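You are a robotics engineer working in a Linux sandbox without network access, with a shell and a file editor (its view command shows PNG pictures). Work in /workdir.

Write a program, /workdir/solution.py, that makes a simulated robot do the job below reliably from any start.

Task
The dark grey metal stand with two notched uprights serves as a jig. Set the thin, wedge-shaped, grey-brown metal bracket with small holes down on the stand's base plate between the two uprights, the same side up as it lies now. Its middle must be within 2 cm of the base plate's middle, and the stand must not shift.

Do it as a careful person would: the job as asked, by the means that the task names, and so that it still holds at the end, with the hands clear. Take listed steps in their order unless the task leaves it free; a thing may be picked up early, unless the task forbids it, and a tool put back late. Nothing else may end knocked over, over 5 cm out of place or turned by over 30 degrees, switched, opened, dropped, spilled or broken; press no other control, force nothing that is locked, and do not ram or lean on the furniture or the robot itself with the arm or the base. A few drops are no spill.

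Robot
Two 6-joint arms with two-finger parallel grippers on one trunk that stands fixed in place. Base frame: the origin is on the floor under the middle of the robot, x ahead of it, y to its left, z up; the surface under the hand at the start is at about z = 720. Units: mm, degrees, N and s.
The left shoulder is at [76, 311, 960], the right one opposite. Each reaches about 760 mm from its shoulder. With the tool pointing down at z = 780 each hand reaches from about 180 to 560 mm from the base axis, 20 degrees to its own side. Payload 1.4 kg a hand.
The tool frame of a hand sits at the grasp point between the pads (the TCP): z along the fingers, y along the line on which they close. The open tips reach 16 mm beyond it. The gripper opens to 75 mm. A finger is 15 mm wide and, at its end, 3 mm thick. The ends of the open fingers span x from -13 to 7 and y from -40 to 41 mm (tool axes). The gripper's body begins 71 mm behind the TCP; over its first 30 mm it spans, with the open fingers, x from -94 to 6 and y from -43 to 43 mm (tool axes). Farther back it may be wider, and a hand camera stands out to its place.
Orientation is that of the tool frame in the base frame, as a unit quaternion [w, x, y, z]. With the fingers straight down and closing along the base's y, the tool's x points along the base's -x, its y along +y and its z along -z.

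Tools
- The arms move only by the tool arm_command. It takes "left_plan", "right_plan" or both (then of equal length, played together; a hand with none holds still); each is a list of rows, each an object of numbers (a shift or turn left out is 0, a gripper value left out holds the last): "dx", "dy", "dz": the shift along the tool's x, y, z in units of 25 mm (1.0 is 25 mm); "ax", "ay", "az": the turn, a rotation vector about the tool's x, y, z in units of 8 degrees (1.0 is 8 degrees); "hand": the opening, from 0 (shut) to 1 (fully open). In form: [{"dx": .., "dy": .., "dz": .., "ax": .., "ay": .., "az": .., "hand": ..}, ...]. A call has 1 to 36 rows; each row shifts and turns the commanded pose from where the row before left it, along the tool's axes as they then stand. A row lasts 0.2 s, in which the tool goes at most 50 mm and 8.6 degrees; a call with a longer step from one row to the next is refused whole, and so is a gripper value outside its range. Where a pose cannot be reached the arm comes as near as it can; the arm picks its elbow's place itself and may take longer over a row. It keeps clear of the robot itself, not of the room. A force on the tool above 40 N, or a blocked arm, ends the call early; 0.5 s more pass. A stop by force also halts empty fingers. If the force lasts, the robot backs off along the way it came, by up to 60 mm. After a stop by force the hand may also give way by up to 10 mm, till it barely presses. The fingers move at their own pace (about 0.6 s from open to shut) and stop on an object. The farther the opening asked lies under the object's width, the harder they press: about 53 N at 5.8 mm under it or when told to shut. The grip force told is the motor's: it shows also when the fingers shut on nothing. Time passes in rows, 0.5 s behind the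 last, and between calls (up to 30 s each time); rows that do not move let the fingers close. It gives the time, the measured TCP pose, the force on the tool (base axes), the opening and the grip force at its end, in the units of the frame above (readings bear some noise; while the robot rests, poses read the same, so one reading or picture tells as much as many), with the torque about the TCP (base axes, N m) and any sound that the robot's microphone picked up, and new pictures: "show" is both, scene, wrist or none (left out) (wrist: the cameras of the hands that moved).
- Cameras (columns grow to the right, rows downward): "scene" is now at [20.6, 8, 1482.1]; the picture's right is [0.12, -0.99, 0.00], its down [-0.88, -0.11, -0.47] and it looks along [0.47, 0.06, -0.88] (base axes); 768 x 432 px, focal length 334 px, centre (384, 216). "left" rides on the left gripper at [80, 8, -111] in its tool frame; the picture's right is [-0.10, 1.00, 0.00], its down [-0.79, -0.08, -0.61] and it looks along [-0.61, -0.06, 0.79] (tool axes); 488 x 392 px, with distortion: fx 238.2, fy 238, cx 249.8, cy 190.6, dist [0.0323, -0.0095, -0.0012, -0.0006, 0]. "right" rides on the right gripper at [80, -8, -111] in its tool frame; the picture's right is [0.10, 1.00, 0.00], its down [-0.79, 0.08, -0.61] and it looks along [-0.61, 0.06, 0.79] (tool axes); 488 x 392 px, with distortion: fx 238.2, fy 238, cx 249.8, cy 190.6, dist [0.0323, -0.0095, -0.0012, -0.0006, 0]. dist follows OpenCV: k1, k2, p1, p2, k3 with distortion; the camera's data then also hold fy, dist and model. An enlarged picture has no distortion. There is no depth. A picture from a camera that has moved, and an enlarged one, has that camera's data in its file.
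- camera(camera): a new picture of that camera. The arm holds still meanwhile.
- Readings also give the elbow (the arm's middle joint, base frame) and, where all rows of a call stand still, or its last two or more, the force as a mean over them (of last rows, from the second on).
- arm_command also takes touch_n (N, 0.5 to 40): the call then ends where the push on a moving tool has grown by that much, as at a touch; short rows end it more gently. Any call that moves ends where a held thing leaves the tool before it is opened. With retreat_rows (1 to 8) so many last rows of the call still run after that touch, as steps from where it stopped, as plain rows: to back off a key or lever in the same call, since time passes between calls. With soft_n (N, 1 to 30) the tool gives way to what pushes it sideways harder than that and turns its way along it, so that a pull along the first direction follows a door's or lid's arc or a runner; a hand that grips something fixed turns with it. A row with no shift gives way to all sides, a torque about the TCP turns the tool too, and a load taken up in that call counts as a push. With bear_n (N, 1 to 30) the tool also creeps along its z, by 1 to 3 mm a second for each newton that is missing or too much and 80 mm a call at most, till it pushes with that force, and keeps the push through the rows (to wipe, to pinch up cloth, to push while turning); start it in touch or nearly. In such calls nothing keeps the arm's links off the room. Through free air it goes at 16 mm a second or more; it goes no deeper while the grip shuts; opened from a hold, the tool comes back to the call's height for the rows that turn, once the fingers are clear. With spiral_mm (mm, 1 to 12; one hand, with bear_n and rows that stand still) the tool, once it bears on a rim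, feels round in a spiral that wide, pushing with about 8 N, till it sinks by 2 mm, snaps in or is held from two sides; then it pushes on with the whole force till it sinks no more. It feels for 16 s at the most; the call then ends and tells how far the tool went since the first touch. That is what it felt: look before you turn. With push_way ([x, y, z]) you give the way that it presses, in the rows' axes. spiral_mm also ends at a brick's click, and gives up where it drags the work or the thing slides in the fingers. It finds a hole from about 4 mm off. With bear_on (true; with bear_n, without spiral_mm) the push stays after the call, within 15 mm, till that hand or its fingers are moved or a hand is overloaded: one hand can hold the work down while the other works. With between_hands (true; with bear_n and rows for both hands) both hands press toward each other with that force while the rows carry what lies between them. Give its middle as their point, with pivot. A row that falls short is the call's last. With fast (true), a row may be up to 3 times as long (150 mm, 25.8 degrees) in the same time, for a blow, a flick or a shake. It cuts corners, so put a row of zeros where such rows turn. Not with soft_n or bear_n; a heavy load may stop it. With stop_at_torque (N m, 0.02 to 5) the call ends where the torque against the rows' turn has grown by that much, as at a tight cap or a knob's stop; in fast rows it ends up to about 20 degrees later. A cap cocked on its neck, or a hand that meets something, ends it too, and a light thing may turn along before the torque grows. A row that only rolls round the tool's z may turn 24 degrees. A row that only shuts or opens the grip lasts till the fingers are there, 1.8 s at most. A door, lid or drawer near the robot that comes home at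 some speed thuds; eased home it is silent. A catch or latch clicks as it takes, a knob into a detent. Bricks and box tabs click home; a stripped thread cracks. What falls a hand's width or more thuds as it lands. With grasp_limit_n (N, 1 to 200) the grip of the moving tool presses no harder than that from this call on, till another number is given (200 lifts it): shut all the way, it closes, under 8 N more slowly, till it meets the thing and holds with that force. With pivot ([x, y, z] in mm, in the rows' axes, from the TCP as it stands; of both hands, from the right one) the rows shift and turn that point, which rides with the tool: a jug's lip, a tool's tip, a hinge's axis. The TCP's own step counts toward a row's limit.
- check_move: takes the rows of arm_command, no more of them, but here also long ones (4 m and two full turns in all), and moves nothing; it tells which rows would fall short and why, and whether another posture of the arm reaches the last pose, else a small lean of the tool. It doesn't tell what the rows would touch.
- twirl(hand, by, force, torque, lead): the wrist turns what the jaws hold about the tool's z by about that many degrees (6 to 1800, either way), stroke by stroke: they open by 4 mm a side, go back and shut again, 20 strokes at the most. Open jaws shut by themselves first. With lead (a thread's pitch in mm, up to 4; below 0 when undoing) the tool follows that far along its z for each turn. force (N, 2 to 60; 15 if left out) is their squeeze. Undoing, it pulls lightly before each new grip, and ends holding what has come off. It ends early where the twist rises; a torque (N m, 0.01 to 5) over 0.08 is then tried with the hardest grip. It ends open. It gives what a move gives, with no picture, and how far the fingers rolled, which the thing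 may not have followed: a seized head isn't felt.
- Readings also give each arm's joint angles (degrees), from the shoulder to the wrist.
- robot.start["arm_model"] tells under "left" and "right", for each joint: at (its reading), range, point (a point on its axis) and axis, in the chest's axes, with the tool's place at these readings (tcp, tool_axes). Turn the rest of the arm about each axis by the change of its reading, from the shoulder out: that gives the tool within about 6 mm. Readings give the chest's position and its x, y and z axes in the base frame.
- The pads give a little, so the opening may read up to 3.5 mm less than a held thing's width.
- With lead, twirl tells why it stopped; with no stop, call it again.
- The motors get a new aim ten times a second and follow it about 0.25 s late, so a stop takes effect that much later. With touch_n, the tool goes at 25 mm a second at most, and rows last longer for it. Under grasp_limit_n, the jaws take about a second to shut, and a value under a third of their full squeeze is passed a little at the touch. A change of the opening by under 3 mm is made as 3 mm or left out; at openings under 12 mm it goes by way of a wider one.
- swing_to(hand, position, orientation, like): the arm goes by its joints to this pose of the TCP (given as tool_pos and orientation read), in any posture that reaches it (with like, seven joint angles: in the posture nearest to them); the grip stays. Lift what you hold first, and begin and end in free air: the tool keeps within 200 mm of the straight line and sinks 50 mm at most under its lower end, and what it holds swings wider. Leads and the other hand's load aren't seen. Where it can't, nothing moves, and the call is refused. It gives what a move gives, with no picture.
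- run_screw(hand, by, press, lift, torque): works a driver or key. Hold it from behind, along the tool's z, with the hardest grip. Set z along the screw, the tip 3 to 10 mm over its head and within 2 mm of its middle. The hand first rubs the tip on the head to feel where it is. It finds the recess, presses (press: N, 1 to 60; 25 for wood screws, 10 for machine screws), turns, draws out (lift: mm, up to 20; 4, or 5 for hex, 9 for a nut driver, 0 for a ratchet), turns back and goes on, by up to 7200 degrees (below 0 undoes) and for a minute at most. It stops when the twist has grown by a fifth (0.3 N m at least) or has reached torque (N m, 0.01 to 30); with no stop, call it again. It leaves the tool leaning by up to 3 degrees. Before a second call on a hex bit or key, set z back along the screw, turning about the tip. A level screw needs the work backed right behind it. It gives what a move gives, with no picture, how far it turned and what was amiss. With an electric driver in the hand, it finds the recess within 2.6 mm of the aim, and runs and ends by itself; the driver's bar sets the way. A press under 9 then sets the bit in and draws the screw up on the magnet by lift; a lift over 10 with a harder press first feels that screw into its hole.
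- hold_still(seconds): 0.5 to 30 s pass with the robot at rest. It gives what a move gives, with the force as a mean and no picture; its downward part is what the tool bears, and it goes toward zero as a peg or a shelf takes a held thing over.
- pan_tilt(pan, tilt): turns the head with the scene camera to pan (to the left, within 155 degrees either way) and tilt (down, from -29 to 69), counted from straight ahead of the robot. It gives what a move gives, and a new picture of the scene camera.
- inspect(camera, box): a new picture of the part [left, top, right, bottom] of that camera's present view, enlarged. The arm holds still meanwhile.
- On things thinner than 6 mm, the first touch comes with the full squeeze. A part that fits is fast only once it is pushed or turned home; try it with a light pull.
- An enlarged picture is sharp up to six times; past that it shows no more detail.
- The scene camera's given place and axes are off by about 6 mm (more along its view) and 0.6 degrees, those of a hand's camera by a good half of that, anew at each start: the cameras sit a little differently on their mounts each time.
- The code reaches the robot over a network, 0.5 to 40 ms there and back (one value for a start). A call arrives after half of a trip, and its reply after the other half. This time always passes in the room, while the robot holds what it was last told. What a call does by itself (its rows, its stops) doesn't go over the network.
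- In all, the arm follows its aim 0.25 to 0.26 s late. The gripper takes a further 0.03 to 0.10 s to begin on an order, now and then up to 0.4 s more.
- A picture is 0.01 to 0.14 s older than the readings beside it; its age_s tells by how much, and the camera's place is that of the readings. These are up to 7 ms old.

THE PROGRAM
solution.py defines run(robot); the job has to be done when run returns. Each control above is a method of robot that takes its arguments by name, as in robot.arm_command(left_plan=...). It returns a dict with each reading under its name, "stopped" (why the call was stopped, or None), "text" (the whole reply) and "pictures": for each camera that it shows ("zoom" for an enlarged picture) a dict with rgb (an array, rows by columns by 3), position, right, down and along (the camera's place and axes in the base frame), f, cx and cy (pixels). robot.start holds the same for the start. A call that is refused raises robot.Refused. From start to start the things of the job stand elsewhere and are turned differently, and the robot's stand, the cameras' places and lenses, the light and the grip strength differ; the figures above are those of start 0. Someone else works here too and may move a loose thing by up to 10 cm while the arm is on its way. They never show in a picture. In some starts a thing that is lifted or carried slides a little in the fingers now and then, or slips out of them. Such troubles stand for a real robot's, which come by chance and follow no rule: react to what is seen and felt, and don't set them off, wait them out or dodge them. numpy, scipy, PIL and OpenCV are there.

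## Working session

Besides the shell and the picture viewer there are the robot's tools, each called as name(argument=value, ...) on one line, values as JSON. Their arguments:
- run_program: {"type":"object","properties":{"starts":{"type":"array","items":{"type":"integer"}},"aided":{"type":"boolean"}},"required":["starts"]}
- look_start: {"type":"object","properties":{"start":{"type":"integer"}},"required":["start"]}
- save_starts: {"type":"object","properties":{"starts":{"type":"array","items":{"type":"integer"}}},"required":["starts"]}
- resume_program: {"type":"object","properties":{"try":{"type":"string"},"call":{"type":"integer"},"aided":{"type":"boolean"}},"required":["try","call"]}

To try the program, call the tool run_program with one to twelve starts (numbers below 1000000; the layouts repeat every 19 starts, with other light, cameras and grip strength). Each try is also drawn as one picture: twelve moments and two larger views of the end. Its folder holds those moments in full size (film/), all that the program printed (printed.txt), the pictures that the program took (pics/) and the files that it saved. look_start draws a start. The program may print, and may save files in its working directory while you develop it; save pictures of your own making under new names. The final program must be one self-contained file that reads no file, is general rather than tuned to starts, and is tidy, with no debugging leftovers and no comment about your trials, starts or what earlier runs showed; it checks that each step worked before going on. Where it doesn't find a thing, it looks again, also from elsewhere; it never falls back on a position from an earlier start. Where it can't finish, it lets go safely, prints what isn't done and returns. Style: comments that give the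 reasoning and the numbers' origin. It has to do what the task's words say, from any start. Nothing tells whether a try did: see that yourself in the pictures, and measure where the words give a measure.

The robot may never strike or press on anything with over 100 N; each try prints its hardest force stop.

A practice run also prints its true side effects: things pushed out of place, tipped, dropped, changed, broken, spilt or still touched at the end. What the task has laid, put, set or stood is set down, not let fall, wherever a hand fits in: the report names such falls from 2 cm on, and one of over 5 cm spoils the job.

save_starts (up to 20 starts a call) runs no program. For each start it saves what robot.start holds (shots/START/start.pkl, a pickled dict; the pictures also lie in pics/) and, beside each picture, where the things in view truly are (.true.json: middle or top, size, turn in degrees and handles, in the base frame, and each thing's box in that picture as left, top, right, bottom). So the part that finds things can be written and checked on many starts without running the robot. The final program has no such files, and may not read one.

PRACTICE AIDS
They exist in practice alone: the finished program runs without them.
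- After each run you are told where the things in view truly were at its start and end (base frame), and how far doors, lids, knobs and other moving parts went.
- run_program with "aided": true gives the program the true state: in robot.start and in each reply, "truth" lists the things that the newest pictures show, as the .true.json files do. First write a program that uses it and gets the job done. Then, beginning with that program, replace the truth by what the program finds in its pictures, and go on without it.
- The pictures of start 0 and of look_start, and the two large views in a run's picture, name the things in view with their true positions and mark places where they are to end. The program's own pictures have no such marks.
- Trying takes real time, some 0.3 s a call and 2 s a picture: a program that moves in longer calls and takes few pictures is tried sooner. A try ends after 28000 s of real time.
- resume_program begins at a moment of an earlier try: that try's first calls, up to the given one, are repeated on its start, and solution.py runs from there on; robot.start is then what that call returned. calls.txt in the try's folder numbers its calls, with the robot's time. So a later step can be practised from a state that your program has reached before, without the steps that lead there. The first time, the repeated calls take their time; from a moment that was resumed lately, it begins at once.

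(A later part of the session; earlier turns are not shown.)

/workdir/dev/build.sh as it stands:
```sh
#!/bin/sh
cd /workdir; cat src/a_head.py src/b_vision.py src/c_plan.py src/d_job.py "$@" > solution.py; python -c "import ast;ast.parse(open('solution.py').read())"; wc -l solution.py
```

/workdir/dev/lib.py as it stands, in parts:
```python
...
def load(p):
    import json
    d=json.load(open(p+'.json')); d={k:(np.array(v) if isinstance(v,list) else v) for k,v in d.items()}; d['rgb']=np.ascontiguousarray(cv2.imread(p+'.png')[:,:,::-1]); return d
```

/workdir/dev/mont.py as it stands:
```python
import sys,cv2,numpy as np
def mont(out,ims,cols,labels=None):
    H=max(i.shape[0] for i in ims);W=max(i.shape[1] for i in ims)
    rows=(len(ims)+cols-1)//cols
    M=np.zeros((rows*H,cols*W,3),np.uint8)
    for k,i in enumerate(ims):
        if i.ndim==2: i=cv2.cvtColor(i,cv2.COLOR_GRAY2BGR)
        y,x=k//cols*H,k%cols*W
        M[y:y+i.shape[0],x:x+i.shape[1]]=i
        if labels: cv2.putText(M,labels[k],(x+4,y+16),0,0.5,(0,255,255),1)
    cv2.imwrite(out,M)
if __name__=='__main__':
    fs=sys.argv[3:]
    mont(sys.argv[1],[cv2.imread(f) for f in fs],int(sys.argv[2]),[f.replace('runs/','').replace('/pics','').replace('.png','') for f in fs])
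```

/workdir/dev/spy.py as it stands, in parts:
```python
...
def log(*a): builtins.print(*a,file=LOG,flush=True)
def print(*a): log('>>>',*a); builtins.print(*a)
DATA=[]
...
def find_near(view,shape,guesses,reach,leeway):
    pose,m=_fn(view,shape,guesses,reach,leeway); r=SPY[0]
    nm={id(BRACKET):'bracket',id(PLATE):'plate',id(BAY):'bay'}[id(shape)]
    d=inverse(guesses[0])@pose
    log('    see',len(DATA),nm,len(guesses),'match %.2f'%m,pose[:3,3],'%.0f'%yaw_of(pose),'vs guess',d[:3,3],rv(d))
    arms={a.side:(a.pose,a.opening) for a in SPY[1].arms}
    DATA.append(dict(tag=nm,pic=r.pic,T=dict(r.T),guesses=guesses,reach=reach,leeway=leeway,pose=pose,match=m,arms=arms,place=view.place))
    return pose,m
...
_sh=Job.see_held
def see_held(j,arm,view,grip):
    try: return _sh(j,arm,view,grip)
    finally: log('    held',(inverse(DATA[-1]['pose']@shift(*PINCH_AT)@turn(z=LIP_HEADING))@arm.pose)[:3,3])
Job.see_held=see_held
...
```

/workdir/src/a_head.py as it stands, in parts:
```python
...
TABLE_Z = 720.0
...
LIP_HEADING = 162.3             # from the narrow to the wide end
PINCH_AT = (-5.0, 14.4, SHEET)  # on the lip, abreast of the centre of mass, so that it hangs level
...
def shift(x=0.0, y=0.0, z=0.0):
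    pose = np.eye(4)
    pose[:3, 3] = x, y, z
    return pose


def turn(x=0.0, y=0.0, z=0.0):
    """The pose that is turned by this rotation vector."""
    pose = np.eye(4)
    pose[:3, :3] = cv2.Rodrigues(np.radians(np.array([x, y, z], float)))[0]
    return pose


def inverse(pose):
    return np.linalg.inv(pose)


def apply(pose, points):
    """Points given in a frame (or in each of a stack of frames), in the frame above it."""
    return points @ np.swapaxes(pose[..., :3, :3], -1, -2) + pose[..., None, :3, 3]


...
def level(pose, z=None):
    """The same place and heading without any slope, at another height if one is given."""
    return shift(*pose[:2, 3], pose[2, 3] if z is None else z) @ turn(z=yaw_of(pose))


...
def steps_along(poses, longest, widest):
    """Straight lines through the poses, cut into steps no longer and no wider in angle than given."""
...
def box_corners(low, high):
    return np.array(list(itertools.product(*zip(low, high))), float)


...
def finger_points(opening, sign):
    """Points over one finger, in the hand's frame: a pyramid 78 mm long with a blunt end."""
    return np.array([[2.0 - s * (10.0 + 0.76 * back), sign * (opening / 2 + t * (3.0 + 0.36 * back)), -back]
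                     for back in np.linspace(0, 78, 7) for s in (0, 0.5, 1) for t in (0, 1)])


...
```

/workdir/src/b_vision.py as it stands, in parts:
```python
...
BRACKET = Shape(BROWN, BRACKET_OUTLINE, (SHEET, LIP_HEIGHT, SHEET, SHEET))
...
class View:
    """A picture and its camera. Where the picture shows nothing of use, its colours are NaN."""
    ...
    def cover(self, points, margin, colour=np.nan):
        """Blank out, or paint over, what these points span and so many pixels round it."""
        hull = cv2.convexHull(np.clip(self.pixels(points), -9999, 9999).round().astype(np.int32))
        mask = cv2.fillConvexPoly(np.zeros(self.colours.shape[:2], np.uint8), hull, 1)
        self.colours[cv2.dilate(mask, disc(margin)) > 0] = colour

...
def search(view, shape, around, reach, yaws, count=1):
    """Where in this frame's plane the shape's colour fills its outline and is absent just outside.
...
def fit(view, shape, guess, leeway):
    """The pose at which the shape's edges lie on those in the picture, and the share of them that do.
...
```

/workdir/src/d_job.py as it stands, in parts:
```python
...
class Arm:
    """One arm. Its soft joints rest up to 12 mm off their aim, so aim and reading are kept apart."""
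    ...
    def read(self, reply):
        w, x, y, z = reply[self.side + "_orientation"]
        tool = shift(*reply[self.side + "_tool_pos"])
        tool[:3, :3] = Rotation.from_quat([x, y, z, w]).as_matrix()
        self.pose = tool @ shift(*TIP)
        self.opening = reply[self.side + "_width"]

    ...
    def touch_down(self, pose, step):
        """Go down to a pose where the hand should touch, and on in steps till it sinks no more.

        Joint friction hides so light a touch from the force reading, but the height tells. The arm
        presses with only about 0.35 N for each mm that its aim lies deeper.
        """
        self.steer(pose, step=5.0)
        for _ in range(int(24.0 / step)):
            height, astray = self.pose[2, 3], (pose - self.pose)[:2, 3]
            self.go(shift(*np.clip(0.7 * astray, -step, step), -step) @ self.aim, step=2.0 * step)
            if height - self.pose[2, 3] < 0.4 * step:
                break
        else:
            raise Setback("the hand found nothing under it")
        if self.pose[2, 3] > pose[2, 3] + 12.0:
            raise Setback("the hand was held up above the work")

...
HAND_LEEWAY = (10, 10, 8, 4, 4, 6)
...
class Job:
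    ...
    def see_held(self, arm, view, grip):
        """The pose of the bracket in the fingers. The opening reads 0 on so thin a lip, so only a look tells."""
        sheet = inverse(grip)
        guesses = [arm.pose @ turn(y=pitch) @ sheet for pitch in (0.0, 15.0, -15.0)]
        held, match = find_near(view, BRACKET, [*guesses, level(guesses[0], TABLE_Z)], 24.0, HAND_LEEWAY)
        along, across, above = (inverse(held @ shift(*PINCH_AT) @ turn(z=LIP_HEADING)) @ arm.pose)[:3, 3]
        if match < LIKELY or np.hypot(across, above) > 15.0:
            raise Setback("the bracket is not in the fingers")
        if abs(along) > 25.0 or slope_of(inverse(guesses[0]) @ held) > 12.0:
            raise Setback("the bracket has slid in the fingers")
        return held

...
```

View /tmp/m.png

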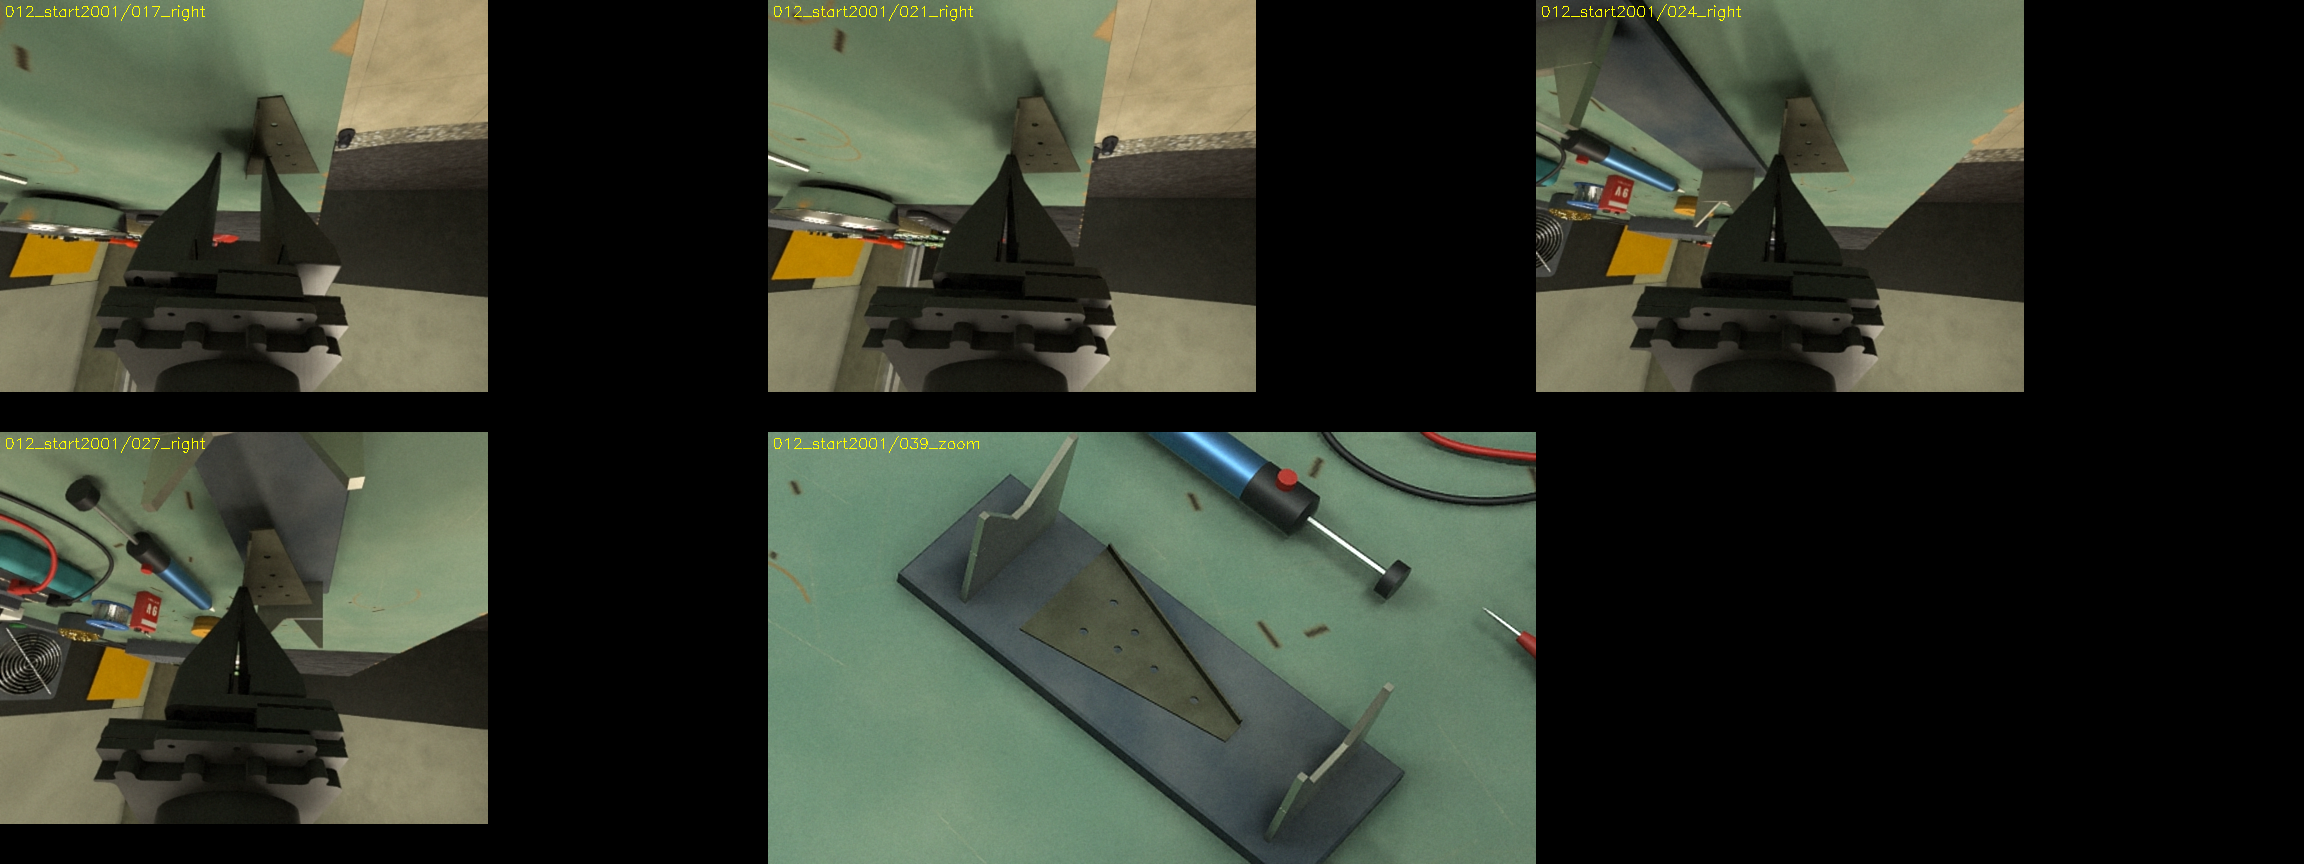

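```bash
cd /workdir && cat > dev/held.py <<'E'
exec(open('dev/data.py').read())
import glob
def hv(d,side):
    pose,op=d['arms'][side]
    v=View(d['pic'])
    for sign in (1,-1): v.cover(apply(pose,finger_points(op,sign)),6)
    v.cover(apply(pose,box_corners((-99,-75,-87),(1,75,-78))),6)
    return v,pose
def side_of(d):
    return min(d['arms'],key=lambda s:np.linalg.norm(d['arms'][s][0][:3,3]-d['place']))
if __name__=='__main__':
  for f in sorted(glob.glob('runs/01[012]_*/data2.pkl')):
    D=pickle.load(open(f,'rb'))
    for i,d in enumerate(D):
        if d['tag']=='bracket' and len(d['guesses'])==4:
            v,pose=hv(d,side_of(d)); o=[]
            for g in d['guesses']:
                score,rough=search(v,BRACKET,g,24.,np.arange(-12,13,4))[0]
                p,share=fit(v,BRACKET,rough,d['leeway'])
                a=(inverse(p@shift(*PINCH_AT)@turn(z=LIP_HEADING))@pose)[:3,3]
                o.append('%.2f+%.2f(%3.0f %3.0f %3.0f)'%(score,share,*a))
            print(f[5:-10],i,' | '.join(o))
E
python dev/held.py
```

```text
010_start23 16 0.79+1.00(  2   1   1) | 0.71+0.91( 11   3  -6) | 0.70+0.91( -1  -1  11) | 0.72+0.93( -3  -0   9)
010_start23 17 0.78+0.96(  2   1   1) | 0.68+0.84( 10   4  -4) | 0.70+0.88( -1   0  11) | 0.69+0.69(-11  -1  31)
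010_start23 18 0.82+0.78(  4   2  -2) | 0.69+0.77(  5   3   5) | 0.73+0.60( -0  -0   1) | 0.72+0.73(-11  -1  33)
010_start23 20 0.82+0.89(  5   2  -2) | 0.70+0.86(  7   3   1) | 0.74+0.69( -1  -1   6) | 0.72+0.77(-12  -1  34)
010_start23 29 0.81+0.88(  6   2  -1) | 0.70+0.82( 10   3   0) | 0.74+0.73(  1  -0   7) | 0.71+0.77( -9  -1  33)
010_start23 30 0.82+0.89(  6   2  -2) | 0.70+0.86(  6   3   6) | 0.75+0.59(  1  -1  -6) | 0.72+0.78(-10  -1  35)
010_start34 82 0.83+0.95(  7  -1  -3) | 0.65+0.84( 27   6  -9) | 0.63+0.74( -4  -3   8) | 0.57+0.62(-26  -7  29)
010_start34 83 0.86+1.00(  5  -2  -2) | 0.68+0.95( 12   0  -4) | 0.64+0.84( -8  -5   8) | 0.52+0.64(-28  -7  32)
010_start34 84 0.80+0.84(  7  -1  -3) | 0.67+0.76(  9   0   2) | 0.67+0.63(  2  -4 -11) | 0.42+0.65(-33  -7  39)
011_start43 8 0.72+0.71(  1  -0   2) | 0.67+0.56( 21   6  -6) | 0.54+0.64( -9  -3  11) | 0.68+0.65(-11  -3  12)
011_start43 9 0.71+0.98( -1  -1   3) | 0.68+0.79( 21   6  -5) | 0.55+0.60( -6  -4  -1) | 0.69+0.91(-13  -3  13)
011_start43 10 0.70+0.56(  4  -1  -3) | 0.61+0.38( 24   0  -9) | 0.59+0.51( -8  -3   5) | 0.47+0.61(-29  -4  31)
011_start43 12 0.73+0.55(  5  -1  -2) | 0.63+0.40( 18   1  -1) | 0.62+0.48( -6  -3   2) | 0.53+0.67(-26  -4  29)
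011_start43 14 0.74+0.74(  5  -0  -2) | 0.66+0.55( 17   5  -0) | 0.63+0.52( -5  -3  -1) | 0.57+0.68(-25  -4  28)
011_start44 5 0.70+0.93(  4  -0   4) | 0.67+0.75( 23   6  -4) | 0.55+0.85( -6  -3  12) | 0.67+0.85( -7  -2  12)
011_start44 6 0.69+0.82(  1  -1   6) | 0.69+0.68( 22   5  -3) | 0.56+0.43(  2  -3  -8) | 0.68+0.81( -8  -3  12)
011_start44 7 0.71+0.71(  9  -1  -3) | 0.67+0.50( 27   4  -7) | 0.61+0.64(  3  -2  -2) | 0.51+0.64(-27  -4  38)
011_start44 9 0.70+0.61(  8  -1  -2) | 0.66+0.41( 26   2  -7) | 0.60+0.52(  3  -1  -2) | 0.50+0.63(-28  -4  38)
011_start45 5 0.72+0.97(  5  -1   6) | 0.73+0.88( 13   2  -1) | 0.65+0.65(  4  -2  -5) | 0.69+0.92(  1  -2  11)
011_start45 6 0.71+0.98(  4  -1   6) | 0.71+0.88( 12   1  -2) | 0.64+0.65(  3  -2  -4) | 0.67+0.95( -1  -2  15)
011_start45 7 0.73+0.93(  6  -1   4) | 0.69+0.90( 13   2  -2) | 0.67+0.72(  4  -2  -7) | 0.68+0.78( -9  -4  36)
011_start45 9 0.73+0.90(  6  -0   4) | 0.70+0.85( 13   2  -2) | 0.68+0.68(  5  -1  -8) | 0.68+0.77( -9  -4  36)
011_start46 5 0.85+1.00(  4  -1  -0) | 0.70+0.91( 13   1  -7) | 0.75+0.91(  1  -3   9) | 0.71+0.76( -7  -3  27)
011_start46 6 0.84+0.98(  5  -1   0) | 0.70+0.91( 11   1  -4) | 0.75+0.88(  1  -3   9) | 0.69+0.74( -9  -4  34)
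011_start46 7 0.85+0.91(  5  -1  -1) | 0.70+0.80( 13   1  -7) | 0.77+0.89(  1  -3   7) | 0.70+0.72(-11  -4  40)
011_start47 13 0.79+0.95(  2   2   1) | 0.70+0.84( 20   7  -6) | 0.60+0.84( -9   0  10) | 0.62+0.69(-26  -1  29)
011_start47 14 0.76+0.95( -0   1   1) | 0.68+0.81( 20   7  -7) | 0.58+0.87(-10  -1   8) | 0.43+0.61(-34  -2  36)
011_start47 15 0.77+0.92(  3   3  -1) | 0.65+0.84(  9   4  -0) | 0.63+0.59( -1  -0  -9) | 0.33+0.72(-36  -1  39)
011_start47 17 0.76+0.81(  3   3  -1) | 0.66+0.80(  7   4   1) | 0.63+0.51( -1  -0  -9) | 0.33+0.74(-36  -1  39)
011_start48 5 0.73+1.00( -1  -0   4) | 0.68+0.81(  9   2   0) | 0.60+0.55( -4  -3  -7) | 0.81+0.98( -6  -2   8)
011_start48 6 0.74+1.00( -2  -1   5) | 0.71+0.86(  7   2   1) | 0.62+0.56( -2  -2  -6) | 0.77+0.93(-10  -2  14)
011_start48 7 0.75+0.86(  0   0   3) | 0.69+0.84(  4   2   4) | 0.66+0.61( -2  -2  -6) | 0.69+0.76(-22  -3  31)
011_start49 21 0.68+0.97(  7   1   4) | 0.67+0.77( 24   6  -3) | 0.56+0.76( -3  -1  13) | 0.65+0.80( -5  -2  14)
011_start49 22 0.66+0.90(  5   0   5) | 0.65+0.78( 23   6  -3) | 0.53+0.54(  2  -2   0) | 0.60+0.72( -7  -2  17)
011_start49 23 0.66+0.88(  7   1   2) | 0.60+0.89( 12   2   4) | 0.56+0.58(  8  -1 -12) | 0.42+0.63(-30  -3  44)
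011_start49 25 0.66+0.81(  9   1   0) | 0.60+0.79( 13   2   2) | 0.56+0.55(  9  -1 -12) | 0.42+0.62(-29  -3  44)
011_start50 12 0.75+0.98(  8  -2   1) | 0.65+0.82( 27   4  -6) | 0.59+0.76( -2  -4  11) | 0.45+0.64(-30  -8  41)
011_start50 13 0.75+0.98(  7  -2   2) | 0.65+0.79( 26   4  -5) | 0.59+0.79( -3  -4  12) | 0.61+0.64(-24  -7  35)
011_start50 14 0.78+0.85( 11  -1  -0) | 0.65+0.71( 16   0   2) | 0.64+0.75(  1  -4   5) | 0.53+0.64(-27  -7  43)
011_start50 16 0.78+0.84( 10  -1  -1) | 0.66+0.69( 16   1   1) | 0.65+0.73(  2  -4   2) | 0.46+0.64(-30  -7  44)
011_start51 5 0.77+0.95(  2  -2   2) | 0.67+0.89( 10   1  -4) | 0.70+0.69( -0  -3   0) | 0.69+0.91( -2  -3  11)
011_start51 6 0.76+1.00(  1  -2   2) | 0.67+0.93(  8   0  -3) | 0.68+0.69( -1  -3  -1) | 0.68+0.95( -4  -3  13)
011_start51 7 0.80+0.88(  3  -1   1) | 0.69+0.81(  7   0   1) | 0.73+0.65(  0  -3  -9) | 0.70+0.75(-12  -5  34)
011_start52 5 0.76+1.00(  4  -0   1) | 0.67+0.97(  9   1  -0) | 0.62+0.95( -4  -3   8) | 0.66+0.93( -2  -2   6)
011_start52 6 0.75+0.91(  2  -1   2) | 0.67+0.80( 16   3  -5) | 0.62+0.73( -5  -3  13) | 0.66+0.58(-20  -5  33)
011_start52 7 0.74+0.82(  6  -0  -2) | 0.65+0.83(  7   1   3) | 0.66+0.62( -0  -3  -5) | 0.54+0.67(-26  -5  42)
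011_start53 13 0.75+0.98(  3  -2   1) | 0.67+0.79( 25   5  -6) | 0.57+0.77( -7  -4  12) | 0.34+0.63(-34  -8  39)
011_start53 14 0.76+0.97(  5  -1   1) | 0.68+0.80( 24   4  -6) | 0.58+0.67( -1  -3  10) | 0.55+0.53(-21  -7  35)
011_start53 15 0.75+0.81(  7  -1  -1) | 0.65+0.80( 11   0   1) | 0.61+0.58( -1  -4  -4) | 0.28+0.65(-37  -7  44)
011_start53 22 0.82+1.00(  3  -1  -1) | 0.68+0.91( 10   1  -6) | 0.73+0.95( -2  -3   9) | 0.69+0.70(-17  -5  43)
011_start53 23 0.81+1.00(  3  -1  -1) | 0.68+0.95(  7   0  -2) | 0.71+0.95( -1  -3   9) | 0.68+0.76(-11  -4  34)
011_start53 25 0.82+0.95(  3  -1  -1) | 0.67+0.89(  6  -1  -1) | 0.73+0.91( -2  -3   8) | 0.68+0.69(-18  -6  47)
011_start53 27 0.82+0.93(  3  -1  -1) | 0.68+0.86(  6  -0  -0) | 0.74+0.89( -1  -3   8) | 0.70+0.70(-14  -5  40)
011_start54 5 0.77+0.77(  1   1  -1) | 0.66+0.68( 15   5  -5) | 0.57+0.62(-10  -1   9) | 0.58+0.48(-26  -1  25)
011_start54 6 0.77+0.98( -0   1  -0) | 0.66+0.96(  7   2  -1) | 0.56+0.89(-13  -2  10) | 0.50+0.71(-30  -2  28)
011_start54 7 0.69+0.57(  3   1  -2) | 0.53+0.51( 12   2  -2) | 0.57+0.53(-11  -2   7) | 0.28+0.58(-38  -3  36)
012_start1034 5 0.86+1.00( -1  -0  -5) | 0.73+0.80(  0   1   3) | 0.77+0.90( -7  -2   6) | 0.70+0.69(-21  -4  38)
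012_start1034 6 0.85+0.92( -1  -0  -5) | 0.74+0.78(  0   2   3) | 0.76+0.79( -6  -2   6) | 0.68+0.62(-23  -4  42)
012_start1034 7 0.80+0.88(  0  -0  -7) | 0.73+0.87( -0   1   3) | 0.78+0.73( -6  -2   0) | 0.63+0.66(-25  -4  47)
012_start1034 9 0.81+0.88(  1   0  -7) | 0.73+0.87( -1   1   4) | 0.79+0.76( -5  -1   3) | 0.64+0.66(-25  -4  47)
012_start2001 5 0.66+0.98(  3   5   5) | 0.72+0.71( 18   9  -1) | 0.54+0.56(  1   3  -0) | 0.75+0.88( -7   4  13)
012_start2001 6 0.63+0.90( -0   5   7) | 0.73+0.70( 13   8   1) | 0.53+0.49(  2   2  -8) | 0.66+0.80( -8   4  12)
012_start2001 7 0.64+0.62(  9   4  -4) | 0.66+0.42( 25   6  -7) | 0.57+0.60(  3   4  -3) | 0.55+0.73(-27   4  37)
012_start30017 10 0.81+0.85(  2  -2  -0) | 0.67+0.67( 21   4  -7) | 0.61+0.64( -8  -4  10) | 0.61+0.52(-24  -8  20)
012_start30017 11 0.81+0.93(  0  -3   0) | 0.67+0.76( 15   2  -5) | 0.60+0.87(-10  -5   8) | 0.50+0.61(-28  -7  30)
012_start30017 12 0.77+0.71(  4  -2  -2) | 0.61+0.60( 20   3  -6) | 0.64+0.57( -9  -6   5) | 0.29+0.57(-37  -9  37)
012_start30017 14 0.75+0.62(  4  -2  -2) | 0.58+0.61( 11  -1  -2) | 0.61+0.32( -5  -7  -6) | 0.27+0.57(-37  -9  38)
012_start400003 10 0.68+1.00(  3   1   5) | 0.73+0.79( 20   6  -2) | 0.54+0.53(  1  -1  -0) | 0.41+0.65(-33  -4  42)
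012_start400003 11 0.69+0.88(  5   1   4) | 0.70+0.87( 11   2   3) | 0.55+0.68( -5  -1  14) | 0.60+0.57(-26  -3  36)
012_start400003 12 0.69+0.86(  7   2   2) | 0.67+0.67( 20   5  -1) | 0.60+0.49(  3  -2  -9) | 0.33+0.63(-37  -3  47)
012_start400003 14 0.69+0.68( 11   1  -3) | 0.66+0.58( 22   4  -3) | 0.60+0.43(  4  -2 -10) | 0.33+0.62(-37  -3  48)
012_start400003 21 0.78+1.00(  7   2   3) | 0.74+0.90( 13   3  -2) | 0.71+0.95(  5  -0  11) | 0.70+0.79( -5  -1  35)
012_start400003 22 0.77+1.00(  8   2   3) | 0.76+0.90( 14   3  -2) | 0.69+0.95(  5   0  12) | 0.70+0.79( -4  -1  34)
012_start400003 24 0.77+0.98(  8   2   3) | 0.74+0.88( 14   3  -2) | 0.70+0.92(  5  -0  11) | 0.68+0.70( -9  -2  48)
012_start400003 26 0.75+1.00(  8   1   4) | 0.77+0.90( 13   3  -1) | 0.68+0.95(  5  -0  13) | 0.69+0.75( -5  -1  39)
012_start55 16 0.83+0.95(  2  -4  -0) | 0.68+0.82( 11  -1  -6) | 0.72+0.84( -1  -6   9) | 0.68+0.62(-16 -10  42)
012_start55 17 0.83+0.70(  2  -4   0) | 0.68+0.61( 14  -0  -8) | 0.72+0.57( -1  -6  10) | 0.68+0.36(-15  -9  40)
012_start55 18 0.85+0.89(  3  -4  -1) | 0.69+0.86(  7  -2  -1) | 0.74+0.77( -1  -6   8) | 0.69+0.66(-18 -10  49)
012_start55 20 0.85+0.88(  3  -4  -2) | 0.69+0.82(  7  -2  -1) | 0.75+0.79( -1  -6   7) | 0.69+0.66(-19 -10  48)
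012_start56 10 0.83+1.00(  3  -1  -1) | 0.69+0.93(  9   1  -5) | 0.73+0.88( -1  -3   9) | 0.70+0.70(-10  -5  29)
012_start56 11 0.84+0.88(  4  -1  -6) | 0.70+0.85(  3  -0   5) | 0.77+0.80( -2  -3   4) | 0.67+0.67(-21  -7  51)
012_start56 13 0.84+0.87(  4  -1  -3) | 0.69+0.83(  4  -0   5) | 0.76+0.60( -1  -3  -2) | 0.68+0.67(-19  -7  50)
012_start57 13 0.74+0.98(  4  -2   2) | 0.66+0.81( 22   3  -5) | 0.58+0.91( -2  -4   5) | 0.57+0.64(-25  -8  33)
012_start57 14 0.71+0.97(  2  -2   3) | 0.65+0.80( 21   3  -5) | 0.55+0.90( -7  -5  11) | 0.43+0.61(-30  -8  38)
012_start57 15 0.74+0.79(  7  -2  -1) | 0.64+0.61( 19   3  -2) | 0.62+0.50(  1  -5  -8) | 0.38+0.65(-33  -8  41)
012_start57 17 0.74+0.69(  7  -2  -1) | 0.62+0.57( 21   2  -4) | 0.61+0.58(  2  -4  -4) | 0.34+0.66(-35  -9  43)
012_start57 19 0.71+0.60( 11  -1  -7) | 0.61+0.43( 22   2  -5) | 0.60+0.47(  1  -4  -4) | 0.34+0.65(-35  -8  43)
012_start57 26 0.79+0.95(  2  -2   1) | 0.69+0.86(  6  -1   0) | 0.71+0.65( -0  -3  -8) | 0.70+0.76(-14  -6  36)
012_start57 27 0.81+0.80(  2  -1   1) | 0.69+0.74(  8   0  -1) | 0.73+0.65( -1  -3  -7) | 0.71+0.72(-17  -6  44)
012_start57 29 0.80+0.91(  2  -1   0) | 0.69+0.85( 10   1  -5) | 0.73+0.76( -0  -2  -9) | 0.72+0.73(-17  -6  43)
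012_start57 31 0.81+0.93(  2  -1   1) | 0.69+0.88(  6  -0   0) | 0.74+0.76( -1  -3  -8) | 0.72+0.72(-17  -6  43)
012_start58 15 0.80+0.91(  5   2   0) | 0.70+0.80( 18   5  -5) | 0.66+0.74( -3  -0  10) | 0.69+0.60(-17  -2  30)
012_start58 16 0.76+1.00(  5   2   1) | 0.69+0.84( 12   4  -1) | 0.63+0.89( -4  -0  12) | 0.65+0.66(-21  -1  37)
012_start58 17 0.82+0.84(  6   2  -1) | 0.70+0.76(  8   4   4) | 0.70+0.62(  2  -0  -6) | 0.62+0.66(-24  -1  44)
012_start58 19 0.82+0.86(  6   2  -1) | 0.69+0.79( 11   3   1) | 0.70+0.54(  3  -1 -10) | 0.62+0.66(-24  -2  44)
012_start59 10 0.78+0.79(  3  -0   1) | 0.71+0.76( 21   5  -6) | 0.59+0.64( -7  -2  10) | 0.63+0.49(-24  -4  27)
012_start59 11 0.76+0.93(  3  -0   1) | 0.70+0.85( 21   5  -5) | 0.57+0.81(-10  -3  12) | 0.52+0.64(-30  -5  32)
012_start59 12 0.78+0.80(  5  -0  -1) | 0.68+0.72( 10   2   1) | 0.62+0.46( -4  -4  -5) | 0.44+0.71(-30  -5  37)
012_start59 14 0.78+0.78(  5  -0  -1) | 0.67+0.70( 12   3   0) | 0.62+0.48( -6  -4  -1) | 0.43+0.71(-31  -5  37)
012_start60 13 0.77+0.98(  3   2   1) | 0.69+0.78( 20   7  -5) | 0.59+0.88( -8  -0  11) | 0.66+0.93( -8   0  10)
012_start60 14 0.77+1.00(  2   2   2) | 0.71+0.81( 21   7  -5) | 0.60+0.95( -7  -0   8) | 0.69+0.95( -8   1  11)
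012_start60 15 0.77+0.70(  3   2   1) | 0.66+0.49( 23   6  -6) | 0.63+0.37( -1  -2 -10) | 0.36+0.63(-37  -1  42)
012_start61 8 0.79+0.98(  1   2   0) | 0.71+0.89(  7   3  -3) | 0.69+0.66( -3   0   0) | 0.72+0.89( -5   1  12)
012_start61 9 0.78+0.89(  0   2   1) | 0.70+0.83(  8   4  -4) | 0.70+0.65( -3   0  -1) | 0.71+0.59(-14   0  32)
012_start61 10 0.82+0.79(  3   3  -2) | 0.70+0.83(  3   4   5) | 0.74+0.52( -2   1  -3) | 0.72+0.71(-14   0  35)
012_start61 12 0.83+0.89(  3   3  -2) | 0.72+0.86(  2   4   6) | 0.74+0.59( -3   0  -6) | 0.72+0.73(-14   0  36)
012_start777777 21 0.83+1.00(  4   1  -4) | 0.66+0.92( 13   3  -6) | 0.65+0.84( -9  -1   6) | 0.43+0.67(-34  -4  33)
012_start777777 22 0.79+0.96(  1   0  -2) | 0.62+0.85( 21   6  -9) | 0.58+0.84(-11  -2   8) | 0.27+0.64(-39  -5  38)
012_start777777 23 0.71+0.72(  3   1  -2) | 0.62+0.56(  6   5   5) | 0.64+0.40( -4  -3 -10) | 0.25+0.66(-40  -5  43)
012_start777777 25 0.75+0.90(  4   1  -4) | 0.62+0.87( 10   3  -3) | 0.64+0.84(-10  -2   6) | 0.25+0.66(-40  -5  43)
```

```bash
cd /workdir && cp -r src old/src2 && python - <<'E'
p='src/d_job.py'; s=open(p).read()
s=s.replace("""        held, match = find_near(view, BRACKET, [*guesses, level(guesses[0], TABLE_Z)], 24.0, HAND_LEEWAY)
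""","""        held, match = find_near(view, BRACKET, guesses, 24.0, HAND_LEEWAY)
        lying, lying_match = find_near(view, BRACKET, [level(guesses[0], TABLE_Z)], 24.0, HAND_LEEWAY)
        if lying_match > match + 0.12:  # one picture tells near from far only roughly
            held, match = lying, lying_match
""")
s=s.replace("range(int(24.0 / step))","range(int(36.0 / step))")
open(p,'w').write(s)
p='dev/spy.py'; s=open(p).read()
s=s.replace("""    try: return _sh(j,arm,view,grip)
    finally: log('    held',(inverse(DATA[-1]['pose']@shift(*PINCH_AT)@turn(z=LIP_HEADING))@arm.pose)[:3,3])""",
"""    try: return _sh(j,arm,view,grip)
    finally: log('    held',*[('%.2f'%d['match'],(inverse(d['pose']@shift(*PINCH_AT)@turn(z=LIP_HEADING))@arm.pose)[:3,3].round().tolist()) for d in DATA[-2:]])""")
open(p,'w').write(s)
E
cat > dev/fault1.py <<'E'

# ==== practice-only fault injection: 1st pinch shuts on nothing, 2nd is dropped half way, 3rd is dropped over the plate's side
COUNT=[0]
_pp=Job.pinch_and_place
def pinch_and_place(j,plan):
    COUNT[0]+=1; log('>>> pinch no',COUNT[0]); _pp(j,plan)
Job.pinch_and_place=pinch_and_place
_go=Arm.go
STATE={'shut':False,'n':0}
def go(arm,*poses,step=40.0,opening=None):
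    if opening==0.0 and 20<arm.opening<35 and arm.pose[2,3]<760:
        STATE['n']=0; STATE['shut']=True
        if COUNT[0]==1:
            _go(arm,shift(z=20)@arm.aim); return _go(arm,arm.aim,opening=0.0)
    elif STATE['shut']:
        STATE['n']+=1
        if opening: STATE['shut']=False
        if COUNT[0]==2 and STATE['n']==2:
            path=steps_along([arm.aim,*poses],20,7.5); k=max(1,len(path)//2)
            _go(arm,*path[1:k+1],step=step); _go(arm,arm.aim,opening=13.0); _go(arm,arm.aim,opening=0.0); log('>>> dropped at',arm.pose[:3,3])
            return _go(arm,*path[k:],step=step)
    return _go(arm,*poses,step=step,opening=opening)
Arm.go=go
E
dev/build.sh dev/spy.py dev/fault1.py
```

```text
1020 solution.py
```

run_program(starts=[2001,777777,56,58,43,61])

```text
start 2001: the program ran to its end; ended at 37 s after 40 calls; force stops 0; side effects: none; picture: runs/013_start2001/film.png
truly, at the start (base frame, mm): bent shield plate middle [523.0, 100.0, 722.0], turned -135.0 degrees; soldering iron rest middle [473.0, -196.0, 753.0], turned -45.0 degrees; red meter probe middle [457.0, -378.0, 727.0], turned -135.0 degrees; blue solder sucker middle [595.0, -218.0, 730.0], turned -135.0 degrees; black meter probe middle [485.0, -406.0, 727.0], turned -135.0 degrees
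truly, at the end (base frame, mm): bent shield plate middle [477.0, -189.0, 730.0], turned -134.0 degrees; soldering iron rest middle [473.0, -196.0, 753.0], turned -45.0 degrees; red meter probe middle [457.0, -378.0, 727.0], turned -135.0 degrees; black meter probe middle [485.0, -406.0, 727.0], turned -135.0 degrees; solder sucker plunger middle [518.0, -295.0, 730.0], slid to -0.0 (shut 0.0, open 36.0); red test lead middle [509.0, -472.0, 725.0]; solder sucker release button middle [554.0, -259.0, 743.0], slid to -0.0 (shut 0.0, open 3.0); black test lead middle [545.0, -489.0, 724.0]; blue solder sucker middle [595.0, -218.0, 730.0], turned -135.0 degrees
truly, parts that move: solder sucker plunger slides from 0 (shut) to 36 (open) mm: -0 at the start, -0 to -0 on the way, -0 at the end; solder sucker release button slides from 0 (shut) to 3 (open) mm: -0 at the start, -0 to -0 on the way, -0 at the end; multimeter dial turns from 0 (shut) to 180 (open) degrees: 0 at the start, 0 to 0 on the way, 0 at the end
Done: the bracket lies on the base plate, 11 mm from its middle.

start 777777: the program ran to its end; ended at 69 s after 71 calls; force stops 0; side effects: none; picture: runs/013_start777777/film.png
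truly, at the start (base frame, mm): bent shield plate middle [600.0, 97.0, 722.0], turned -135.0 degrees; soldering iron rest middle [388.0, -124.0, 753.0], turned -45.0 degrees; red meter probe middle [457.0, -378.0, 727.0], turned -135.0 degrees; blue solder sucker middle [595.0, -218.0, 730.0], turned -135.0 degrees; black meter probe middle [485.0, -406.0, 727.0], turned -135.0 degrees; small flux brush middle [690.0, -97.0, 724.0], turned -133.0 degrees
truly, at the end (base frame, mm): bent shield plate middle [387.0, -117.0, 730.0], turned -131.0 degrees; soldering iron rest middle [388.0, -124.0, 753.0], turned -45.0 degrees; red meter probe middle [457.0, -378.0, 727.0], turned -135.0 degrees; black meter probe middle [485.0, -406.0, 727.0], turned -135.0 degrees; solder sucker plunger middle [518.0, -295.0, 730.0], slid to -0.0 (shut 0.0, open 36.0); red test lead middle [509.0, -472.0, 725.0]; black test lead middle [545.0, -489.0, 724.0]; blue solder sucker middle [595.0, -218.0, 730.0], turned -135.0 degrees
truly, parts that move: solder sucker plunger slides from 0 (shut) to 36 (open) mm: -0 at the start, -0 to -0 on the way, -0 at the end; solder sucker release button slides from 0 (shut) to 3 (open) mm: -0 at the start, -0 to -0 on the way, -0 at the end; red strip switch turns from -12 (shut) to 12 (open) degrees: -12 at the start, -12 to -12 on the way, -12 at the end; multimeter dial turns from 0 (shut) to 180 (open) degrees: 0 at the start, 0 to 0 on the way, 0 at the end
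Looking again: the bracket lies 15 mm from where it was thought to be.
Done: the bracket lies on the base plate, 10 mm from its middle.

start 56: the program ran to its end; ended at 56 s after 57 calls; force stops 0; side effects: none; picture: runs/013_start56/film.png
truly, at the start (base frame, mm): bent shield plate middle [600.0, 72.0, 722.0], turned -135.0 degrees; soldering iron rest middle [533.0, -130.0, 753.0], turned -45.0 degrees; solder sucker plunger middle [553.0, -331.0, 730.0], slid to -0.0 (shut 0.0, open 36.0); blue solder sucker middle [631.0, -253.0, 730.0], turned -135.0 degrees; red meter probe middle [493.0, -413.0, 727.0], turned -135.0 degrees
truly, at the end (base frame, mm): bent shield plate middle [534.0, -131.0, 730.0], turned -136.0 degrees; soldering iron rest middle [533.0, -130.0, 753.0], turned -45.0 degrees; red meter probe middle [493.0, -413.0, 727.0], turned -135.0 degrees; black meter probe middle [521.0, -441.0, 727.0], turned -135.0 degrees; solder sucker plunger middle [553.0, -331.0, 730.0], slid to -0.0 (shut 0.0, open 36.0); red test lead middle [544.0, -507.0, 725.0]; blue solder sucker middle [631.0, -253.0, 730.0], turned -135.0 degrees; black test lead middle [580.0, -524.0, 724.0]
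truly, parts that move: solder sucker plunger slides from 0 (shut) to 36 (open) mm: -0 at the start, -0 to -0 on the way, -0 at the end; solder sucker release button slides from 0 (shut) to 3 (open) mm: -0 at the start, -0 to -0 on the way, -0 at the end; red strip switch turns from -12 (shut) to 12 (open) degrees: -12 at the start, -12 to -12 on the way, -12 at the end; multimeter dial turns from 0 (shut) to 180 (open) degrees: 0 at the start, 0 to 0 on the way, 0 at the end
Done: the bracket lies on the base plate, 4 mm from its middle.

start 58: the program ran to its end; ended at 76 s after 75 calls; force stops 0; side effects: none; picture: runs/013_start58/film.png
truly, at the start (base frame, mm): bent shield plate middle [657.0, 114.0, 722.0], turned -135.0 degrees; soldering iron rest middle [361.0, -144.0, 753.0], turned -45.0 degrees; solder sucker release button middle [518.0, -295.0, 743.0], slid to -0.0 (shut 0.0, open 3.0); solder sucker plunger middle [482.0, -331.0, 730.0], slid to -0.0 (shut 0.0, open 36.0); blue solder sucker middle [560.0, -253.0, 730.0], turned -135.0 degrees; red meter probe middle [422.0, -413.0, 727.0], turned -135.0 degrees; small flux brush middle [655.0, -132.0, 724.0], turned -133.0 degrees; black meter probe middle [450.0, -441.0, 727.0], turned -135.0 degrees; block battery middle [644.0, -276.0, 744.0], turned -125.0 degrees; flux tin lid middle [693.0, -170.0, 739.0], turned -135.0 degrees; tin of flux paste middle [693.0, -170.0, 730.0], turned -135.0 degrees
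truly, at the end (base frame, mm): bent shield plate middle [360.0, -140.0, 730.0], turned -133.0 degrees; soldering iron rest middle [361.0, -144.0, 753.0], turned -45.0 degrees; red meter probe middle [422.0, -413.0, 727.0], turned -135.0 degrees; black meter probe middle [450.0, -441.0, 727.0], turned -135.0 degrees; solder sucker plunger middle [482.0, -331.0, 730.0], slid to -0.0 (shut 0.0, open 36.0); red test lead middle [473.0, -507.0, 725.0]; blue solder sucker middle [560.0, -253.0, 730.0], turned -135.0 degrees; black test lead middle [509.0, -524.0, 724.0]; multimeter dial middle [643.0, -402.0, 757.0], turned to 0.0 degrees (shut 0.0, open 180.0)
truly, parts that move: solder sucker release button slides from 0 (shut) to 3 (open) mm: -0 at the start, -0 to -0 on the way, -0 at the end; solder sucker plunger slides from 0 (shut) to 36 (open) mm: -0 at the start, -0 to -0 on the way, -0 at the end; multimeter dial turns from 0 (shut) to 180 (open) degrees: 0 at the start, 0 to 0 on the way, 0 at the end; red strip switch turns from -12 (shut) to 12 (open) degrees: -12 at the start, -12 to -12 on the way, -12 at the end
Done: the bracket lies on the base plate, 7 mm from its middle.

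start 43: the program ran to its end; ended at 75 s after 80 calls; force stops 0; side effects: none; picture: runs/013_start43/film.png
truly, at the start (base frame, mm): bent shield plate middle [513.0, 88.0, 722.0], turned -135.0 degrees; soldering iron rest middle [477.0, -125.0, 753.0], turned -45.0 degrees; solder sucker plunger middle [518.0, -295.0, 730.0], slid to -0.0 (shut 0.0, open 36.0); blue solder sucker middle [595.0, -218.0, 730.0], turned -135.0 degrees; red meter probe middle [457.0, -378.0, 727.0], turned -135.0 degrees; black meter probe middle [485.0, -406.0, 727.0], turned -135.0 degrees; block battery middle [679.0, -240.0, 744.0], turned -125.0 degrees; small flux brush middle [690.0, -97.0, 724.0], turned -133.0 degrees
truly, at the end (base frame, mm): bent shield plate middle [480.0, -123.0, 730.0], turned -136.0 degrees; soldering iron rest middle [477.0, -125.0, 753.0], turned -45.0 degrees; red meter probe middle [457.0, -378.0, 727.0], turned -135.0 degrees; black meter probe middle [485.0, -406.0, 727.0], turned -135.0 degrees; solder sucker plunger middle [518.0, -295.0, 730.0], slid to -0.0 (shut 0.0, open 36.0); red test lead middle [509.0, -472.0, 725.0]; solder sucker release button middle [554.0, -259.0, 743.0], slid to -0.0 (shut 0.0, open 3.0); black test lead middle [545.0, -489.0, 724.0]; blue solder sucker middle [595.0, -218.0, 730.0], turned -135.0 degrees
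truly, parts that move: solder sucker plunger slides from 0 (shut) to 36 (open) mm: -0 at the start, -0 to -0 on the way, -0 at the end; solder sucker release button slides from 0 (shut) to 3 (open) mm: -0 at the start, -0 to -0 on the way, -0 at the end; multimeter dial turns from 0 (shut) to 180 (open) degrees: 0 at the start, 0 to 0 on the way, 0 at the end
Looking again: the bracket lies 17 mm from where it was thought to be.
Looking again: the bracket has slid in the fingers.
Done: the bracket lies on the base plate, 6 mm from its middle.

start 61: the program ran to its end; ended at 74 s after 78 calls; force stops 0; side effects: none; picture: runs/013_start61/film.png
truly, at the start (base frame, mm): bent shield plate middle [490.0, -5.0, 722.0], turned -135.0 degrees; soldering iron rest middle [321.0, -154.0, 753.0], turned -45.0 degrees; solder sucker plunger middle [447.0, -295.0, 730.0], slid to -0.0 (shut 0.0, open 36.0); red meter probe middle [387.0, -378.0, 727.0], turned -135.0 degrees; blue solder sucker middle [524.0, -218.0, 730.0], turned -135.0 degrees; black meter probe middle [415.0, -406.0, 727.0], turned -135.0 degrees; red test lead middle [438.0, -472.0, 725.0]; block battery middle [608.0, -240.0, 744.0], turned -125.0 degrees; black test lead middle [474.0, -489.0, 724.0]; teal multimeter middle [615.0, -375.0, 741.0], turned -135.0 degrees; small flux brush middle [619.0, -97.0, 724.0], turned -133.0 degrees
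truly, at the end (base frame, mm): bent shield plate middle [322.0, -153.0, 730.0], turned -136.0 degrees; soldering iron rest middle [321.0, -154.0, 753.0], turned -45.0 degrees; red meter probe middle [387.0, -378.0, 727.0], turned -135.0 degrees; black meter probe middle [415.0, -406.0, 727.0], turned -135.0 degrees; red test lead middle [438.0, -472.0, 725.0]; black test lead middle [474.0, -489.0, 724.0]; blue solder sucker middle [524.0, -218.0, 730.0], turned -135.0 degrees; multimeter dial middle [607.0, -367.0, 757.0], turned to 0.0 degrees (shut 0.0, open 180.0); teal multimeter middle [615.0, -375.0, 741.0], turned -135.0 degrees; block battery middle [608.0, -240.0, 744.0], turned -125.0 degrees
truly, parts that move: solder sucker plunger slides from 0 (shut) to 36 (open) mm: -0 at the start, -0 to -0 on the way, -0 at the end; multimeter dial turns from 0 (shut) to 180 (open) degrees: 0 at the start, 0 to 0 on the way, 0 at the end; solder sucker release button slides from 0 (shut) to 3 (open) mm: -0 at the start, -0 to -0 on the way, -0 at the end; red strip switch turns from -12 (shut) to 12 (open) degrees: -12 at the start, -12 to -12 on the way, -12 at the end
Looking again: the bracket lies 15 mm from where it was thought to be.
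Looking again: the bracket is not in the fingers.
Done: the bracket lies on the base plate, 5 mm from its middle.
```

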